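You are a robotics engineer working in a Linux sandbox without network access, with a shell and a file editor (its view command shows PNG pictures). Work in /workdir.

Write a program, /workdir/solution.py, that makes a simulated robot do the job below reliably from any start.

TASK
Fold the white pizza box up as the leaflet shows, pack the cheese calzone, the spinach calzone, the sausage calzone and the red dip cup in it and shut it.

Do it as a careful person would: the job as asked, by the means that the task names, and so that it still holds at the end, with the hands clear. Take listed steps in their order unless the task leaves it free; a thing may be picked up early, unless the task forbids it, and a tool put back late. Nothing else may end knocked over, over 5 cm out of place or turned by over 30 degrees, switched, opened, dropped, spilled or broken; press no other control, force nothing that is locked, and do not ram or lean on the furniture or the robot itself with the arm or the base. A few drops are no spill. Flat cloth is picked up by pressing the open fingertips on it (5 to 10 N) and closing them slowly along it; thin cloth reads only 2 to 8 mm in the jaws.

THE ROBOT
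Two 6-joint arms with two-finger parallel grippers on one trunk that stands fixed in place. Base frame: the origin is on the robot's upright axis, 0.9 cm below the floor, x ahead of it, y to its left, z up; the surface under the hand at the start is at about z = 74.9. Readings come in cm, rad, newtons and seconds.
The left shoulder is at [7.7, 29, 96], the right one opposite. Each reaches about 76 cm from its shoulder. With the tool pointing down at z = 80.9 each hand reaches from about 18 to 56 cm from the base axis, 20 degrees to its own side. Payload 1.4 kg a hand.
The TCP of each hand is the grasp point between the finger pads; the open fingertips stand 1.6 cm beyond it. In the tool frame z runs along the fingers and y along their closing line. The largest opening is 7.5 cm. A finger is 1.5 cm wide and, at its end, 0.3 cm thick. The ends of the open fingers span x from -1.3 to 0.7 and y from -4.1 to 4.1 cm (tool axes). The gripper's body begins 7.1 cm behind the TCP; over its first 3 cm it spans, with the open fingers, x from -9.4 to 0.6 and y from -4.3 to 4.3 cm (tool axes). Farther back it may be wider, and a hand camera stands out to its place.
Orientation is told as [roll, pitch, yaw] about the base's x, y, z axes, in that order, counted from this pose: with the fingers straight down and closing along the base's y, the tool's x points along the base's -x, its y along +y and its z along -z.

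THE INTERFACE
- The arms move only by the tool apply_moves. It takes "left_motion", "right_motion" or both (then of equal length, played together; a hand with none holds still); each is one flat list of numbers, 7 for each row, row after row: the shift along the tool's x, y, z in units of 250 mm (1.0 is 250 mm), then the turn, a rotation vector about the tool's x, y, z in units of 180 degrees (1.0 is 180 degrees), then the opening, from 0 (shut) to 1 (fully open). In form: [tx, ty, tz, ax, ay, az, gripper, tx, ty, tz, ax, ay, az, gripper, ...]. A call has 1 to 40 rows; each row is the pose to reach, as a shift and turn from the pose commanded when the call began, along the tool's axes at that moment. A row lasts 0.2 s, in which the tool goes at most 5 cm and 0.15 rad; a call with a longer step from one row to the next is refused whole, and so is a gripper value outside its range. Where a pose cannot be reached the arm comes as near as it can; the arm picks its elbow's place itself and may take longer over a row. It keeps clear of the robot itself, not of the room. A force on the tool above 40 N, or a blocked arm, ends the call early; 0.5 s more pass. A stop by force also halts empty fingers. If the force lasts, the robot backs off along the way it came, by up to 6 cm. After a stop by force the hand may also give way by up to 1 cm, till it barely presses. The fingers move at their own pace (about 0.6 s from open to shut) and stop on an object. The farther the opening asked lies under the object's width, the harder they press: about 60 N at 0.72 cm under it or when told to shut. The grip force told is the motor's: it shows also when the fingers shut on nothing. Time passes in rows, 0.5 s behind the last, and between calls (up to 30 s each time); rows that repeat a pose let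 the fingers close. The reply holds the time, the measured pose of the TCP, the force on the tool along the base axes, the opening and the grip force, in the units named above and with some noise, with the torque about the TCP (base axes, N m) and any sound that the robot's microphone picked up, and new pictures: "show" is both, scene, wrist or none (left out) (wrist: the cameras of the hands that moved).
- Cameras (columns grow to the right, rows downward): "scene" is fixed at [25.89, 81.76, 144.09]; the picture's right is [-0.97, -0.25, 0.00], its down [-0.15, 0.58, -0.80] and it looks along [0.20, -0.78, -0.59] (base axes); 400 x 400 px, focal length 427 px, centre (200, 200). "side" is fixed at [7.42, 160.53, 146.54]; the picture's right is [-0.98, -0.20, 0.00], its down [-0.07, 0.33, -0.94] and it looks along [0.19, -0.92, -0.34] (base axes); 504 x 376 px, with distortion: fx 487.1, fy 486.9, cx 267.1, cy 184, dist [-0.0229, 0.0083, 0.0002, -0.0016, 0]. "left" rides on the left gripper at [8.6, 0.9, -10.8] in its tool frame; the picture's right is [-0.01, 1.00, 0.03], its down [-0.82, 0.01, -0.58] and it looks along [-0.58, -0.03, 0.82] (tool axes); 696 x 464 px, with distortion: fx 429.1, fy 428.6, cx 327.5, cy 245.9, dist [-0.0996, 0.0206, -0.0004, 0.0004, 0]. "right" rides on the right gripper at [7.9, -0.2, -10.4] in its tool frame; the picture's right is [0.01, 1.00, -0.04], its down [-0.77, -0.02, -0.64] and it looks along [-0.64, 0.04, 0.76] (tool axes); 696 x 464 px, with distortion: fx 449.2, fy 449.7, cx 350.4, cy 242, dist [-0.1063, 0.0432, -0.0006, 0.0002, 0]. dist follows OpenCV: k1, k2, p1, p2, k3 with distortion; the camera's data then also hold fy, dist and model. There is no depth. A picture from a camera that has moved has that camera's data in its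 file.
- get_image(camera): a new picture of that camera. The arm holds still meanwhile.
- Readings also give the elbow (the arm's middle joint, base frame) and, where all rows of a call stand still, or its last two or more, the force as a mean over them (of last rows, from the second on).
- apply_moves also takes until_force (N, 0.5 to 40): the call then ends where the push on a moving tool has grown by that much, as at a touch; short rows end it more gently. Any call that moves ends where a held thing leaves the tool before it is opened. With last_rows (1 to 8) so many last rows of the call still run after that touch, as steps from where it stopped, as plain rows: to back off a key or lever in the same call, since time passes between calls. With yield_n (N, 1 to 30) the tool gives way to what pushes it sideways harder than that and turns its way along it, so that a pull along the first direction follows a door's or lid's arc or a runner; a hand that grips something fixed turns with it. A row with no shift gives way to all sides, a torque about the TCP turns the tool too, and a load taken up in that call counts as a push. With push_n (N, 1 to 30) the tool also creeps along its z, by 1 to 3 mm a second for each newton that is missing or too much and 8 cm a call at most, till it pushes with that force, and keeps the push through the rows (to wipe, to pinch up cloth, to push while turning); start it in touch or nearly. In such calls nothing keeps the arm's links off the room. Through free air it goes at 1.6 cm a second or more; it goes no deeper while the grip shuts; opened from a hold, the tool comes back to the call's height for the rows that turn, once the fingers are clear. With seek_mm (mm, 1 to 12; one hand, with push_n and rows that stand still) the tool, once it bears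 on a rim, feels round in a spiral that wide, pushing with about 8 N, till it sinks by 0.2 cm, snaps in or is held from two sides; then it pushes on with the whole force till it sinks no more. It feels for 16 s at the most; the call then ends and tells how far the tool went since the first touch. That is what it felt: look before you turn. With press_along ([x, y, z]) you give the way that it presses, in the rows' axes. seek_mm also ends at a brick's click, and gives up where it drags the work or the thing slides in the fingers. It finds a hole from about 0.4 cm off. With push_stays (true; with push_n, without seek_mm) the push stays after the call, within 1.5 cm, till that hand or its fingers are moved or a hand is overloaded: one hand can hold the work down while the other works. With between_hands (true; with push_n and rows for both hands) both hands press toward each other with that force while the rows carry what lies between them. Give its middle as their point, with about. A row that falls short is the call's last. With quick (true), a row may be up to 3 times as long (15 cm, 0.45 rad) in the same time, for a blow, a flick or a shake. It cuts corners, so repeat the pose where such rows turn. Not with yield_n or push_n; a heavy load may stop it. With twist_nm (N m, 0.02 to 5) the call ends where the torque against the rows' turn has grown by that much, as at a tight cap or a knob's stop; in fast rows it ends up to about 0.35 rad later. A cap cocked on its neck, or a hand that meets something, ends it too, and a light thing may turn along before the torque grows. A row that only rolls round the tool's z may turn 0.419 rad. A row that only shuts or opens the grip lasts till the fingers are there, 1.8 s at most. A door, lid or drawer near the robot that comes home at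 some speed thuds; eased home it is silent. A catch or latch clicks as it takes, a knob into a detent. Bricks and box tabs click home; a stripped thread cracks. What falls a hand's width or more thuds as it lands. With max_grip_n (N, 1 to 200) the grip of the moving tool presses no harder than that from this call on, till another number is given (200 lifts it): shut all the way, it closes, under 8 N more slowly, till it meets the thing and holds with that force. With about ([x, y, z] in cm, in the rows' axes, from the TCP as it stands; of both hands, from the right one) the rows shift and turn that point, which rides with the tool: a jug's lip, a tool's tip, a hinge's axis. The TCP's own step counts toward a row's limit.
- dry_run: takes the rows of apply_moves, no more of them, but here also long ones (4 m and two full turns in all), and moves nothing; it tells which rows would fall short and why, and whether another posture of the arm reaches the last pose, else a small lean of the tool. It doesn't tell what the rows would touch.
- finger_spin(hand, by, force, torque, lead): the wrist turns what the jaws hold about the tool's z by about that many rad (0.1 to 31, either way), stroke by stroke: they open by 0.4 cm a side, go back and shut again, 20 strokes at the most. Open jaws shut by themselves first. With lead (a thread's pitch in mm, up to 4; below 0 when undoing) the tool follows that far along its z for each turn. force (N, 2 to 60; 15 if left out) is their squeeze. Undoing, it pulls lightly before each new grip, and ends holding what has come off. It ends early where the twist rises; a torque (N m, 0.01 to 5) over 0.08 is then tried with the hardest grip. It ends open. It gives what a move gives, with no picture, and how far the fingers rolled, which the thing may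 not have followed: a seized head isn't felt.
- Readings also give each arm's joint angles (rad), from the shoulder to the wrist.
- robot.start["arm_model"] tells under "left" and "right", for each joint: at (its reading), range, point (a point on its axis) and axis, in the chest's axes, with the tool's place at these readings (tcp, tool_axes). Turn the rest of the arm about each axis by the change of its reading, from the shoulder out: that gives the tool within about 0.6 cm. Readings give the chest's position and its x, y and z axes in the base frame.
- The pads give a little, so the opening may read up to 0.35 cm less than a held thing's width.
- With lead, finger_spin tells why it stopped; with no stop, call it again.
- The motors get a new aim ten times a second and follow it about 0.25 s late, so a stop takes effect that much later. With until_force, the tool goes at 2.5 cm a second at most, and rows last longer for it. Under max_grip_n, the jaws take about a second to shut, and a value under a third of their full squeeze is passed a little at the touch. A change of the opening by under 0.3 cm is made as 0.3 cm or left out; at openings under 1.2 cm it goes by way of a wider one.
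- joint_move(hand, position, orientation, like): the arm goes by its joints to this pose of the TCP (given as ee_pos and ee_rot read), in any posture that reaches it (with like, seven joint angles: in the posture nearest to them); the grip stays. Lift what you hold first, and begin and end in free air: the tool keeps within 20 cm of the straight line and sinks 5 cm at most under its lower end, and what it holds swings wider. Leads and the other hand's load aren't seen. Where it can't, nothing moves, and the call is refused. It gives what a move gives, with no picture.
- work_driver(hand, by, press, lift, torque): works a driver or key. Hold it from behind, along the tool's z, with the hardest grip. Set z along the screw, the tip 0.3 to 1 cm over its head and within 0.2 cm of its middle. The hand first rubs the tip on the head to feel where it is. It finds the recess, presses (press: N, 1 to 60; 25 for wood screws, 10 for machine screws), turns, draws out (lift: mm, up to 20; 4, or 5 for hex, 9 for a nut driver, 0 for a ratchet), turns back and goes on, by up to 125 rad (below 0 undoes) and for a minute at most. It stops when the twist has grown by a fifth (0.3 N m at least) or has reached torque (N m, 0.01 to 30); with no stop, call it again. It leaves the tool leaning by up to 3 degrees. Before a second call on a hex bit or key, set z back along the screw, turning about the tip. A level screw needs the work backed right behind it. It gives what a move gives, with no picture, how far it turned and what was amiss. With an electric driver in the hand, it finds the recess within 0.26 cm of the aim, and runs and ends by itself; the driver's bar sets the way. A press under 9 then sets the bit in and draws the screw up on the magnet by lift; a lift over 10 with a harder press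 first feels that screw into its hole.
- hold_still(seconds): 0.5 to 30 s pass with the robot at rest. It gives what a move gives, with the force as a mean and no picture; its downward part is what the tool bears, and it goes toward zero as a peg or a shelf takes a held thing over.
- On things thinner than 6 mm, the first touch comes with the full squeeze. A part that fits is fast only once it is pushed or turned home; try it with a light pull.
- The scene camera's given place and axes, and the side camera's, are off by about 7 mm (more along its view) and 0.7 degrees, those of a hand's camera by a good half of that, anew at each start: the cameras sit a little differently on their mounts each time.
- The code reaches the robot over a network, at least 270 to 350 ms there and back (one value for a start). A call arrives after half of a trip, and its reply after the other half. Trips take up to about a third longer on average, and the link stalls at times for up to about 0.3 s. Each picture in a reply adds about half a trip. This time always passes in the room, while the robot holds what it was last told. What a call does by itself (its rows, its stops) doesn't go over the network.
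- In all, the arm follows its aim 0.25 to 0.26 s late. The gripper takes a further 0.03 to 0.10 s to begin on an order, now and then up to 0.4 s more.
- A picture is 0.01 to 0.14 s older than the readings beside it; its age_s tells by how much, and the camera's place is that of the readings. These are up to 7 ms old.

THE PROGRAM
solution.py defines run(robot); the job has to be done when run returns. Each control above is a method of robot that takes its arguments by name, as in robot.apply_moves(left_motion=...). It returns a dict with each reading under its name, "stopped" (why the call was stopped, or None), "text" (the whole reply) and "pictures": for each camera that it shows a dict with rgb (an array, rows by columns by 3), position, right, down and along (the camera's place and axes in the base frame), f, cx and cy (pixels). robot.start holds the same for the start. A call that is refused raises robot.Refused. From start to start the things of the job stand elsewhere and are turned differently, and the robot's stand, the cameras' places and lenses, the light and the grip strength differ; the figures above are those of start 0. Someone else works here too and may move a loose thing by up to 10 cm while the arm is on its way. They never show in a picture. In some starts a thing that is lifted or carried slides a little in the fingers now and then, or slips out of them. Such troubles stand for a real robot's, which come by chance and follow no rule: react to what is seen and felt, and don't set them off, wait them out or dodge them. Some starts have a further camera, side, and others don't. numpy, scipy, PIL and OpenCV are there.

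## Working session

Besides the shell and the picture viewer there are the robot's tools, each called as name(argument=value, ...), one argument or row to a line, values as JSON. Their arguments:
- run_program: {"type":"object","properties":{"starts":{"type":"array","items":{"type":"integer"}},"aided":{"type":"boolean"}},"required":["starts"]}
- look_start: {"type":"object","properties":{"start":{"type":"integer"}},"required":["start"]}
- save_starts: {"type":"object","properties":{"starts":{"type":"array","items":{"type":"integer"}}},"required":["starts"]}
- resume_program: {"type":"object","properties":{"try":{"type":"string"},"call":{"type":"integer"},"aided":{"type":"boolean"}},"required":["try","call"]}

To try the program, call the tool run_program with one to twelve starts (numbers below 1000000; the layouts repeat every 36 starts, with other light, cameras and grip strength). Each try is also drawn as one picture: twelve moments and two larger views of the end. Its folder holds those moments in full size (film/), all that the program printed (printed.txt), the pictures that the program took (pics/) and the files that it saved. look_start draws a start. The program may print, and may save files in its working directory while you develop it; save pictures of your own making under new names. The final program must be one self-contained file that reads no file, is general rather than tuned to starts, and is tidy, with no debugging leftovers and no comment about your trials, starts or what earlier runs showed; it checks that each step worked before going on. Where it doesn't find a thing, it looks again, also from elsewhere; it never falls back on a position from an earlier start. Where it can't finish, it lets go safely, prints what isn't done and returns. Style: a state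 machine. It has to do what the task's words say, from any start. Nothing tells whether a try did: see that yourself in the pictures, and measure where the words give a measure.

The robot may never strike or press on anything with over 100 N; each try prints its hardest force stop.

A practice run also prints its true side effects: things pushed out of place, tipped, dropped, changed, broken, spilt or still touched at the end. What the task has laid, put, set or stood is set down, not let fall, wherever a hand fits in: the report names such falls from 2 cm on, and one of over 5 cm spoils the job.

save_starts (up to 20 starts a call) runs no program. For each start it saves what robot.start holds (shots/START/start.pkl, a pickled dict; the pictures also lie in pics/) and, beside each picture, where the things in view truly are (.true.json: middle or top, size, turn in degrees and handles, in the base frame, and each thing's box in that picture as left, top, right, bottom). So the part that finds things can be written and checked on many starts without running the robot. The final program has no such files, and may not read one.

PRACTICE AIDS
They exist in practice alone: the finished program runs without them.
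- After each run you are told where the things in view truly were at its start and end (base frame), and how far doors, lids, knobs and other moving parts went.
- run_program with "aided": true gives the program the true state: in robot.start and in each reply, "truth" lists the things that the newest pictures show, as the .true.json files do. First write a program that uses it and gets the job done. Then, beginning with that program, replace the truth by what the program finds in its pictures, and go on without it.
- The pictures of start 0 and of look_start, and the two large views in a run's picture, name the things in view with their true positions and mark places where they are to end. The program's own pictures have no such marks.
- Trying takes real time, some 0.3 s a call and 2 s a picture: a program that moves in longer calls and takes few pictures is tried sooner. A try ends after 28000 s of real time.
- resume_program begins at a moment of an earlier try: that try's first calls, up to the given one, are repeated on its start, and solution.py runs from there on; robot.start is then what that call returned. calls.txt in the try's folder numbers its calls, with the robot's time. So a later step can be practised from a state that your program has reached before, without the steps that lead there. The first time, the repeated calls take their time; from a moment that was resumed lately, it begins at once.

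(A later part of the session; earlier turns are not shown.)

```bash
cd /workdir && ls -la . dev tools tmp | head -150 && wc -l dev/*.py
```

```text
.:
total 124
drwxr-xr-x 10 agent agent  4096 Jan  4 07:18 .
drwxr-xr-x 22 root  root   4096 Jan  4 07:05 ..
drwxr-xr-x  2 agent agent  4096 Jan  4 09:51 __pycache__
-rwxr-xr-x  1 agent agent   244 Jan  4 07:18 blob
drwxr-xr-x  2 agent agent  4096 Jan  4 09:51 dev
-rwxr-xr-x  1 agent agent   115 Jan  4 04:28 lp
-rwxr-xr-x  1 agent agent   163 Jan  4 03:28 mk
drwxr-xr-x  2 agent agent  4096 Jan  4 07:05 pics
drwxr-xr-x 77 agent agent  4096 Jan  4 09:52 runs
drwxr-xr-x 38 agent agent  4096 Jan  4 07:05 shots
-rw-r--r--  1 agent agent 70409 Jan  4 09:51 solution.py
drwxr-xr-x  3 agent agent  4096 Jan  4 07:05 start0
drwxr-xr-x  2 agent agent  4096 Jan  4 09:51 tmp
drwxr-xr-x  2 agent agent  4096 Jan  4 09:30 tools

dev:
total 1500
drwxr-xr-x  2 agent agent    4096 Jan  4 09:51 .
drwxr-xr-x 10 agent agent    4096 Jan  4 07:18 ..
-rw-r--r--  1 agent agent    9674 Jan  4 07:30 arm.py
-rw-r--r--  1 agent agent   12151 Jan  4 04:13 arm0.py
-rw-r--r--  1 agent agent 1246043 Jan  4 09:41 blob.py
-rw-r--r--  1 agent agent    4039 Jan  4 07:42 box.py
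-rw-r--r--  1 agent agent     439 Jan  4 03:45 calib.py
-rw-r--r--  1 agent agent    3073 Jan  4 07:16 cam.py
-rw-r--r--  1 agent agent    4050 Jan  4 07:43 cell.py
-rw-r--r--  1 agent agent    4315 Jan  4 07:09 cell0.py
-rw-r--r--  1 agent agent    2639 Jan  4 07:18 dev.py
-rw-r--r--  1 agent agent    1341 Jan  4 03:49 e1.py
-rw-r--r--  1 agent agent    1282 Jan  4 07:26 e10.py
-rw-r--r--  1 agent agent     519 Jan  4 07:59 e11.py
-rw-r--r--  1 agent agent     581 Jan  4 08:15 e12.py
-rw-r--r--  1 agent agent     348 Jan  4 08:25 e13.py
-rw-r--r--  1 agent agent      74 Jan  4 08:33 e14.py
-rw-r--r--  1 agent agent     750 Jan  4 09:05 e15.py
-rw-r--r--  1 agent agent     394 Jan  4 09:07 e16.py
-rw-r--r--  1 agent agent     389 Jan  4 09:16 e17.py
-rw-r--r--  1 agent agent     844 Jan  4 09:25 e18.py
-rw-r--r--  1 agent agent    1160 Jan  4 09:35 e19.py
-rw-r--r--  1 agent agent    1735 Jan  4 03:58 e2.py
-rw-r--r--  1 agent agent    1415 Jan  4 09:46 e20.py
-rw-r--r--  1 agent agent    2131 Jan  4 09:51 e21.py
-rw-r--r--  1 agent agent    1898 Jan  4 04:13 e3.py
-rw-r--r--  1 agent agent    1285 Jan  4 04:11 e4.py
-rw-r--r--  1 agent agent     849 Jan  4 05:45 e5.py
-rw-r--r--  1 agent agent    1696 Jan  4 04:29 e6.py
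-rw-r--r--  1 agent agent     777 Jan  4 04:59 e7.py
-rw-r--r--  1 agent agent    2043 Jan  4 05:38 e8.py
-rw-r--r--  1 agent agent     984 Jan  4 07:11 e9.py
-rw-r--r--  1 agent agent    1990 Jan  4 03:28 exp_cal.py
-rw-r--r--  1 agent agent    5499 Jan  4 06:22 kin.py
-rw-r--r--  1 agent agent    1253 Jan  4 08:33 log.py
-rw-r--r--  1 agent agent    2982 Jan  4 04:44 ops0.py
-rw-r--r--  1 agent agent    5901 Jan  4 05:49 ops1.py
-rw-r--r--  1 agent agent    9835 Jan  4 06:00 ops2.py
-rw-r--r--  1 agent agent   11549 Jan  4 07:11 ops3.py
-rw-r--r--  1 agent agent   16444 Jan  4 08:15 ops4.py
-rw-r--r--  1 agent agent   19196 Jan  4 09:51 ops5.py
-rw-r--r--  1 agent agent    5307 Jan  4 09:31 pack0.py
-rw-r--r--  1 agent agent    2264 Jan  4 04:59 pin0.py
-rw-r--r--  1 agent agent   15326 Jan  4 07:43 see.py
-rw-r--r--  1 agent agent    4710 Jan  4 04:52 see0.py
-rw-r--r--  1 agent agent    3251 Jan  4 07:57 solid.py
-rw-r--r--  1 agent agent     256 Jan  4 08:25 tries.py

tmp:
total 61728
drwxr-xr-x  2 agent agent     4096 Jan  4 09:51 .
drwxr-xr-x 10 agent agent     4096 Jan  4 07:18 ..
-rw-r--r--  1 agent agent  5610128 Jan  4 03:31 A.npy
-rw-r--r--  1 agent agent   102545 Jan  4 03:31 D.pkl
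-rw-r--r--  1 agent agent  4634605 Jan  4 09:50 a.png
-rw-r--r--  1 agent agent   792813 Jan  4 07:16 b.png
-rw-r--r--  1 agent agent      742 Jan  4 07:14 base.py
-rw-r--r--  1 agent agent      452 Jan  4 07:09 chk.py
-rw-r--r--  1 agent agent      357 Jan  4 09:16 d1.py
-rw-r--r--  1 agent agent     1535 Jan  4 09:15 d2.py
-rw-r--r--  1 agent agent     1645 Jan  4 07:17 db.py
-rw-r--r--  1 agent agent      565 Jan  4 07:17 db2.py
-rw-r--r--  1 agent agent     1119 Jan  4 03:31 err0.py
-rw-r--r--  1 agent agent     1701 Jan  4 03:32 err1.py
-rw-r--r--  1 agent agent      629 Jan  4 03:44 err2.py
-rw-r--r--  1 agent agent     1983 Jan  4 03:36 err3.py
-rw-r--r--  1 agent agent      799 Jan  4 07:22 f.py
-rw-r--r--  1 agent agent      741 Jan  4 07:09 feas.py
-rw-r--r--  1 agent agent     3863 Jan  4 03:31 fit0.py
-rw-r--r--  1 agent agent    23083 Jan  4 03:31 fits.pkl
-rw-r--r--  1 agent agent     1170 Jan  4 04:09 g1.py
-rw-r--r--  1 agent agent     1397 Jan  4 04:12 g2.py
-rw-r--r--  1 agent agent      418 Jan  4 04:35 g3.py
-rw-r--r--  1 agent agent     1080 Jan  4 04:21 g4.py
-rw-r--r--  1 agent agent      588 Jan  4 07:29 j.py
-rw-r--r--  1 agent agent      581 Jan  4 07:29 j2.py
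-rw-r--r--  1 agent agent      509 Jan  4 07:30 j3.py
-rw-r--r--  1 agent agent     1211 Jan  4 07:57 j4.py
-rw-r--r--  1 agent agent   512097 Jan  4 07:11 lay.png
-rw-r--r--  1 agent agent     1075 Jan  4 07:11 lay.py
-rw-r--r--  1 agent agent 12212851 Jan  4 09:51 log.pkl
-rw-r--r--  1 agent agent   795159 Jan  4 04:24 m.png
-rw-r--r--  1 agent agent      673 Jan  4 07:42 m.py
-rw-r--r--  1 agent agent   978514 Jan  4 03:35 m2.png
-rw-r--r--  1 agent agent     1827 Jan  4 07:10 o0.txt
-rw-r--r--  1 agent agent     1823 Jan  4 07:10 o1.txt
-rw-r--r--  1 agent agent      310 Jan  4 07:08 rl.py
-rw-r--r--  1 agent agent     1661 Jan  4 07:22 rp.py
-rw-r--r--  1 agent agent     3885 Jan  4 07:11 state105.pkl
-rw-r--r--  1 agent agent   932691 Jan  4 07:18 state107.pkl
-rw-r--r--  1 agent agent   932691 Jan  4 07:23 state134.pkl
-rw-r--r--  1 agent agent   933131 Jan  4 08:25 state139.pkl
-rw-r--r--  1 agent agent   933147 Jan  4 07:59 state158.pkl
-rw-r--r--  1 agent agent   933140 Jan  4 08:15 state166.pkl
-rw-r--r--  1 agent agent   932850 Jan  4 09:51 state18.pkl
-rw-r--r--  1 agent agent   933133 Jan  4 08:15 state180.pkl
-rw-r--r--  1 agent agent   933283 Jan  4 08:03 state182.pkl
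-rw-r--r--  1 agent agent   933119 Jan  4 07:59 state187.pkl
-rw-r--r--  1 agent agent   933133 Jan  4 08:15 state197.pkl
-rw-r--r--  1 agent agent   933104 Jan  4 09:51 state20.pkl
-rw-r--r--  1 agent agent   933283 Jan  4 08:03 state201.pkl
-rw-r--r--  1 agent agent   933283 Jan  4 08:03 state220.pkl
-rw-r--r--  1 agent agent   933335 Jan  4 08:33 state240.pkl
-rw-r--r--  1 agent agent   933335 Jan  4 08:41 state241.pkl
-rw-r--r--  1 agent agent   933319 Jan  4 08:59 state245.pkl
-rw-r--r--  1 agent agent   933335 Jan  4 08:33 state246.pkl
-rw-r--r--  1 agent agent   933335 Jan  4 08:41 state247.pkl
-rw-r--r--  1 agent agent   933319 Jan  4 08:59 state251.pkl
-rw-r--r--  1 agent agent   933335 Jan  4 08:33 state252.pkl
-rw-r--r--  1 agent agent   933319 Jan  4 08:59 state253.pkl
-rw-r--r--  1 agent agent   933319 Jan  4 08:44 state257.pkl
-rw-r--r--  1 agent agent   933319 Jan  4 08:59 state261.pkl
-rw-r--r--  1 agent agent   933223 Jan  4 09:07 state310.pkl
-rw-r--r--  1 agent agent   933223 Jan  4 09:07 state340.pkl
-rw-r--r--  1 agent agent   933223 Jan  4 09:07 state369.pkl
-rw-r--r--  1 agent agent     3980 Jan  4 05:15 state42.pkl
-rw-r--r--  1 agent agent     3980 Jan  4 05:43 state43.pkl
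-rw-r--r--  1 agent agent   934455 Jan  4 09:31 state430.pkl
-rw-r--r--  1 agent agent   933399 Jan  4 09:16 state442.pkl
-rw-r--r--  1 agent agent     3980 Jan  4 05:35 state45.pkl
-rw-r--r--  1 agent agent   933399 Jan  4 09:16 state451.pkl
-rw-r--r--  1 agent agent   933767 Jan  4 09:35 state463.pkl
-rw-r--r--  1 agent agent   933355 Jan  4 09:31 state470.pkl
-rw-r--r--  1 agent agent   934041 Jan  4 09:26 state472.pkl
-rw-r--r--  1 agent agent   933720 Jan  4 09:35 state476.pkl
-rw-r--r--  1 agent agent   934041 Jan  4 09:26 state480.pkl
-rw-r--r--  1 agent agent   933357 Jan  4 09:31 state483.pkl
-rw-r--r--  1 agent agent   933720 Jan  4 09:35 state484.pkl
-rw-r--r--  1 agent agent   933357 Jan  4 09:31 state491.pkl
-rw-r--r--  1 agent agent   934541 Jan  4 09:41 state505.pkl
-rw-r--r--  1 agent agent     3913 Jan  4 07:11 state53.pkl
    200 dev/arm.py
    219 dev/arm0.py
      2 dev/blob.py
     96 dev/box.py
      8 dev/calib.py
     66 dev/cam.py
    112 dev/cell.py
     62 dev/cell0.py
     35 dev/dev.py
     22 dev/e1.py
     29 dev/e10.py
     19 dev/e11.py
     21 dev/e12.py
     11 dev/e13.py
      4 dev/e14.py
      8 dev/e15.py
      5 dev/e16.py
      6 dev/e17.py
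      9 dev/e18.py
     13 dev/e19.py
     24 dev/e2.py
     17 dev/e20.py
     36 dev/e21.py
     26 dev/e3.py
     24 dev/e4.py
     19 dev/e5.py
     22 dev/e6.py
     13 dev/e7.py
     29 dev/e8.py
     25 dev/e9.py
     40 dev/exp_cal.py
    167 dev/kin.py
     33 dev/log.py
     48 dev/ops0.py
    104 dev/ops1.py
    173 dev/ops2.py
    201 dev/ops3.py
    253 dev/ops4.py
    288 dev/ops5.py
     71 dev/pack0.py
     36 dev/pin0.py
    295 dev/see.py
     94 dev/see0.py
     70 dev/solid.py
     10 dev/tries.py
   3065 total
```

```bash
cd /workdir && cat mk && cat dev/kin.py dev/cam.py dev/box.py
```

```text
#!/bin/bash
cd /workdir; out=""; for f in "$@"; do cat dev/$f.py; echo; echo; done > solution.py; cat dev/log.py >> solution.py; python3 -m py_compile solution.py
import numpy as np
from scipy.spatial.transform import Rotation as Rot

DOWN = np.diag([-1.0, 1.0, -1.0])
SIDE = {"left": 1.0, "right": -1.0}
X, Y, Z = np.eye(3)
TIP = np.array([0.1, 0.0, 1.5])
DEG = np.pi / 180


def unit(v):
    v = np.asarray(v, float)
    return v / np.linalg.norm(v)


def rot(v):
    """Rotation matrix of a rotation vector."""
    x, y, z = v
    a = np.sqrt(x * x + y * y + z * z)
    if a < 1e-12:
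        return np.eye(3)
    k = np.array([[0, -z, y], [z, 0, -x], [-y, x, 0]]) / a
    return np.eye(3) + np.sin(a) * k + (1 - np.cos(a)) * (k @ k)


def spin(axis, angles):
    """Rotation matrices about one unit axis."""
    x, y, z = axis
    k = np.array([[0, -z, y], [z, 0, -x], [-y, x, 0]])
    a = np.asarray(angles)[..., None, None]
    return np.eye(3) + np.sin(a) * k + (1 - np.cos(a)) * (k @ k)


def rotvec(R):
    return Rot.from_matrix(R).as_rotvec()


def rz(a):
    return rot((0, 0, a))


def wrap(a):
    return (a + np.pi) % (2 * np.pi) - np.pi


def frame(R=None, p=(0, 0, 0)):
    T = np.eye(4)
    if R is not None:
        T[:3, :3] = R
    T[:3, 3] = p
    return T


def inv(T):
    return frame(T[:3, :3].T, -T[:3, :3].T @ T[:3, 3])


def apply(T, P):
    return np.asarray(P, float) @ T[:3, :3].T + T[:3, 3]


def pose_of(pos, rpy):
    return frame(Rot.from_euler("xyz", rpy).as_matrix() @ DOWN, pos)


def rpy_of(T):
    return Rot.from_matrix(T[:3, :3] @ DOWN).as_euler("xyz")


def hinge(point, axis, angle):
    R = rot(np.asarray(axis, float) * angle)
    return frame(R, point - R @ point)


def shift(*p):
    return frame(None, p)


def between(A, B, t):
    return frame(A[:3, :3] @ rot(t * rotvec(A[:3, :3].T @ B[:3, :3])), A[:3, 3] + t * (B[:3, 3] - A[:3, 3]))


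def apart(A, B):
    """Distance and angle between two poses."""
    return np.linalg.norm(A[:3, 3] - B[:3, 3]), np.arccos(np.clip((np.sum(A[:3, :3] * B[:3, :3]) - 1) / 2, -1, 1))


def cross(a, b):
    return np.array([a[1] * b[2] - a[2] * b[1], a[2] * b[0] - a[0] * b[2], a[0] * b[1] - a[1] * b[0]])


def aim(place, along, camera, point=TIP):
    """Tool pose that has its point at place, its fingers along one direction and its camera toward another."""
    z = unit(along)
    y = unit(cross(z, camera))
    R = np.array([cross(y, z), y, z]).T
    return frame(R, np.asarray(place, float) - R @ point)


class Chain:
    """Kinematics of one arm. Angles are kept as for the right arm; the left one's are mirrored."""

    UPPER, FORE, LINK = 26.4, np.array([24.5, 6.0]), 7.4
    WRIST = np.array([-4.4, 0.0, -16.63])
    FLANGE = np.array([[0.0, 0, 1], [0, 1, 0], [-1, 0, 0]])
    LIVE = [0, 1, 3, 4, 5, 6]
    ZERO = np.array([0, 0, 0, 0, np.pi / 2, 0])

    def __init__(self, name, model):
        s = -SIDE[name]
        self.sign = np.array([s, 1, 1, 1, s, s])
        self.base = np.array([6.0, 30.0 * SIDE[name], 96.0])
        ends = self.sign * (np.array(model["range"])[self.LIVE].T - self.ZERO)
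        self.low, self.high = ends.min(0), ends.max(0)

    def angles(self, reading):
        return self.sign * (np.array(reading)[self.LIVE] - self.ZERO)

    def reading(self, q):
        return np.insert(q * self.sign + self.ZERO, 2, 0.0)

    def joints(self, q):
        """Points on the six axes, the axes, and the tool's pose, for joint angles (.., 6)."""
        q = np.moveaxis(q, -1, 0)
        A = spin(Z, q[0])
        y = A[..., 1]
        shoulder = self.base + 2.0 * A[..., 0]
        elbow = shoulder + self.UPPER * (A @ spin(Y, q[1]))[..., 2]
        B = A @ spin(Y, q[1] + q[2] - np.pi / 2)
        pitch = elbow + B @ (self.FORE[0], 0, self.FORE[1])
        C = B @ spin(Y, q[3])
        wrist = pitch + self.LINK * C[..., 0]
        D = C @ spin(Z, -q[4])
        T = np.zeros(q.shape[1:] + (4, 4))
        T[..., :3, :3] = D @ spin(X, q[5]) @ self.FLANGE
        T[..., :3, 3] = wrist - T[..., :3, :3] @ self.WRIST
        T[..., 3, 3] = 1
        points = np.stack([self.base + 0 * y, shoulder, elbow, pitch, wrist, wrist], -2)
        return points, np.stack([A[..., 2], y, y, y, -C[..., 2], D[..., 0]], -2), T

    def fk(self, q):
        return self.joints(q)[2]

    def jacobian(self, q):
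        P, A, T = self.joints(q)
        return np.vstack([np.cross(A, T[:3, 3] - P).T, A.T])

    def ik(self, T):
        """Joint angles for tool poses (.., 4, 4), and how far (rad) they stay inside their ranges."""
        R = T[..., :3, :3]
        x, y, z = np.moveaxis(T[..., :3, 3] + R @ self.WRIST - self.base, -1, 0)
        q0 = np.arctan2(y, x)
        M = R @ self.FLANGE.T
        c, s = np.cos(q0)[..., None], np.sin(q0)[..., None]
        ahead, aside = c * M[..., 0, :] + s * M[..., 1, :], c * M[..., 1, :] - s * M[..., 0, :]
        phi = np.arctan2(-M[..., 2, 0], ahead[..., 0])
        r = np.hypot(x, y) - 2.0 - self.LINK * np.cos(phi)
        h = z + self.LINK * np.sin(phi)
        fore = np.hypot(*self.FORE)
        c = (r * r + h * h - self.UPPER ** 2 - fore ** 2) / (2 * self.UPPER * fore)
        bend = np.arccos(np.clip(c, -1, 1))
        q1 = np.arctan2(r, h) - np.arctan2(fore * np.sin(bend), self.UPPER + fore * np.cos(bend))
        q2 = bend + np.arctan2(self.FORE[1], self.FORE[0])
        q = np.stack([q0, q1, q2, wrap(phi - q1 - q2 + np.pi / 2), -np.arcsin(np.clip(aside[..., 0], -1, 1)),
                      np.arctan2(-aside[..., 2], aside[..., 1])], -1)
        straight = np.where(c < 1, bend - 0.3, 0.7 - c)
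        return q, np.minimum(np.minimum(q - self.low, self.high - q).min(-1), straight)
import copy

import cv2


class Shot:
    """A picture with its lens and the camera's pose (columns: right, down, along)."""

    def __init__(self, pic, camera, read=None):
        self.rgb = np.ascontiguousarray(pic["rgb"])
        self.K = np.array([[pic["f"], 0, pic["cx"] - 0.5], [0, pic.get("fy", pic["f"]), pic["cy"] - 0.5], [0, 0, 1]])
        self.dist = np.array(pic.get("dist", np.zeros(5)), float)
        u, _, vt = np.linalg.svd(np.array([pic["right"], pic["down"], pic["along"]], float).T)
        self.T = frame(u @ vt, pic["position"])
        self.size = np.array(self.rgb.shape[1::-1])
        self.grey = cv2.cvtColor(self.rgb, cv2.COLOR_RGB2GRAY).astype(np.float32)
        self.light = np.log(cv2.GaussianBlur(self.grey, (0, 0), 0.7) + 40)
        self.hidden = np.zeros_like(self.grey)
        self.camera, self.read = camera, self.T if read is None else read
        self.mount = inv(self.read) @ self.T

    def hide(self, spheres, margin):
        """Marks what these spheres cover."""
        C = apply(inv(self.T), spheres[:, :3])
        for (u, v), c, r in zip(self.pixels(C), C, spheres[:, 3] + margin):
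            if c[2] > r + 2 and np.hypot(*c[:2]) < 1.25 * c[2] + r:
                cv2.circle(self.hidden, (int(u), int(v)), int(self.K[0, 0] * r * np.linalg.norm(c) / c[2] ** 2), 1, -1)

    def hide_block(self, T, low, high):
        P = apply(T, np.stack(np.meshgrid(*np.linspace(low, high, 6).T), -1).reshape(-1, 3))
        uv = self.project(P)
        uv = uv[(np.abs(uv - self.size / 2) < 1.3 * self.K[0, 0]).all(1)]
        if len(uv) > 2:
            cv2.fillConvexPoly(self.hidden, cv2.convexHull(uv.astype(np.int32)), 1)

    def pixels(self, C):
        """Pixels of points given in the camera's own frame; far outside for what is out of view."""
        z = np.maximum(C[..., 2], 1e-3)
        x, y = C[..., 0] / z, C[..., 1] / z
        k1, k2, p1, p2, k3 = self.dist
        r = np.minimum(x * x + y * y, 1.6)
        s = 1 + r * (k1 + r * (k2 + r * k3))
        u = x * s + 2 * p1 * x * y + p2 * (r + 2 * x * x)
        v = y * s + p1 * (r + 2 * y * y) + 2 * p2 * x * y
        uv = np.stack([self.K[0, 0] * u + self.K[0, 2], self.K[1, 1] * v + self.K[1, 2]], -1)
        return np.where(C[..., 2:] > 0.5, np.clip(uv, -9e3, 9e3), -9e3)

    def project(self, P, T=None):
        return self.pixels(apply(inv(self.T if T is None else T), P))

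    def rays(self, uv, T=None):
        xy = cv2.undistortPoints(np.asarray(uv, float).reshape(-1, 1, 2), self.K, self.dist)[:, 0]
        return np.c_[xy, np.ones(len(xy))] @ (self.T if T is None else T)[:3, :3].T

    def on_level(self, uv, z, T=None):
        T = self.T if T is None else T
        d = self.rays(uv, T)
        return T[:3, 3] + d * ((z - T[2, 3]) / np.minimum(d[:, 2], -1e-3))[:, None]

    def inside(self, uv, margin=2):
        return ((uv > margin) & (uv < self.size - 1 - margin)).all(-1)


def sample(image, uv):
    uv = np.asarray(uv, np.float32)
    return cv2.remap(image, uv[..., 0], uv[..., 1], cv2.INTER_LINEAR, borderMode=cv2.BORDER_REPLICATE)
CARD = 0.28


def both(half):
    """An outline that is symmetric in x, from its half at x > 0 (listed by rising y)."""
    return half + [(-x, y) for x, y in half[::-1]]


def _panels():
    """name: (parent, point on the crease, crease axis, outline), all on the flat blank."""
    P = {
        "base": (None, (0, 0), (1, 0), both([(10.16, -10.66), (10.16, 10.66)])),
        "front": ("base", (0, -10.66), (-1, 0), both([(10.3, -15.97), (10.3, -10.66)])),
        "rim": ("front", (0, -15.97), (-1, 0), both([(10.0, -16.65), (10.0, -15.97)])),
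        "inner": ("rim", (0, -16.65), (-1, 0), both([(4.0, -21.92), (4.15, -22.2), (7.25, -22.2),
                                                     (7.4, -21.92), (9.7, -21.92), (9.95, -16.65)])),
        "back": ("base", (0, 10.66), (1, 0), both([(10.16, 10.66), (10.16, 15.96)])),
        "lid": ("back", (0, 15.96), (1, 0), both([(9.7, 15.96), (9.7, 36.26)])),
        "flap": ("lid", (0, 36.26), (1, 0), both([(9.15, 36.26), (7.95, 40.72)])),
    }
    side = [(10.16, -10.32), (15.48, -10.32), (15.48, 10.32), (10.16, 10.32)]
    ear = [(10.45, 10.32), (15.28, 10.32), (15.28, 14.35), (14.25, 16.3), (10.45, 16.3)]
    wing = [(9.7, 16.7), (10.6, 16.85), (11.5, 17.35), (12.4, 18.3), (13.25, 19.6), (14.12, 21.45),
            (14.12, 33.9), (9.7, 35.45)]
    for s, tag in ((1, "+"), (-1, "-")):
        P["side" + tag] = ("base", (10.16 * s, 0), (0, -s), [(x * s, y) for x, y in side][::s])
        P["wing" + tag] = ("lid", (9.7 * s, 0), (0, -s), [(x * s, y) for x, y in wing][::s])
        for e, end in ((1, "back ear"), (-1, "front ear")):
            P[end + tag] = ("side" + tag, (0, 10.32 * e), (e, 0), [(x * s, y * e) for x, y in ear][::s * e])
    return {n: (a, np.r_[p, 0.0], np.r_[d, 0.0], np.array(o)) for n, (a, p, d, o) in P.items()}


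PANELS = _panels()
SLOTS = [np.array([(3.8, -10.25), (7.4, -10.25), (7.4, -9.8), (3.8, -9.8)]) - (dx, 0) for dx in (0, 11.2)]


def unfold(angles):
    """Pose of each panel (flat blank -> box frame) for these crease angles, in degrees."""
    T = {}
    for name, (parent, point, axis, _) in PANELS.items():
        T[name] = T[parent] @ hinge(point, axis, np.radians(angles.get(name, 0.0))) if parent else np.eye(4)
    return T


def within(outline, P):
    """Which of the points P (.., 2) lie inside the outline."""
    x, y = P[..., 0], P[..., 1]
    hit = np.zeros(x.shape, bool)
    for (ax, ay), (bx, by) in zip(outline, np.roll(outline, -1, 0)):
        if ay != by:
            hit ^= ((ay > y) != (by > y)) & (x < ax + (y - ay) * (bx - ax) / (by - ay))
    return hit


def rim_points(outline, step, inset=0.35):
    """Points along an anticlockwise outline, with their outward normals."""
    P, N = [], []
    for a, b in zip(outline, np.roll(outline, -1, 0)):
        length = np.linalg.norm(b - a)
        if length > 2 * inset:
            t = (b - a) / length
            for s in np.linspace(inset, length - inset, max(1, int(length / step))):
                P.append(a + t * s)
                N.append((t[1], -t[0]))
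    return np.array(P), np.array(N)


def crease(name, angles={}):
    """Frame on a panel's crease, in the box frame: x runs on from the parent panel, y along the crease."""
    parent, point, axis, _ = PANELS[name]
    return unfold(angles)[parent] @ frame(np.array([cross(Z, axis), -axis, Z]).T, point)


def family(name):
    """The panel and all that hang on it."""
    out = [name]
    for n, (parent, *_) in PANELS.items():
        if parent in out:
            out.append(n)
    return out


def bent(degrees):
    """The turn of a panel about its crease, in the crease's frame."""
    return frame(rot((0, -degrees * DEG, 0)))


def depth_of(name):
    """How far a panel reaches from its crease."""
    _, point, axis, outline = PANELS[name]
    return ((outline - point[:2]) @ cross(Z, axis)[:2]).max()


def box_blocks(B, angles):
    return {n: (B @ T, np.r_[PANELS[n][3].min(0), -CARD / 2], np.r_[PANELS[n][3].max(0), CARD / 2])
            for n, T in unfold(angles).items()}
```

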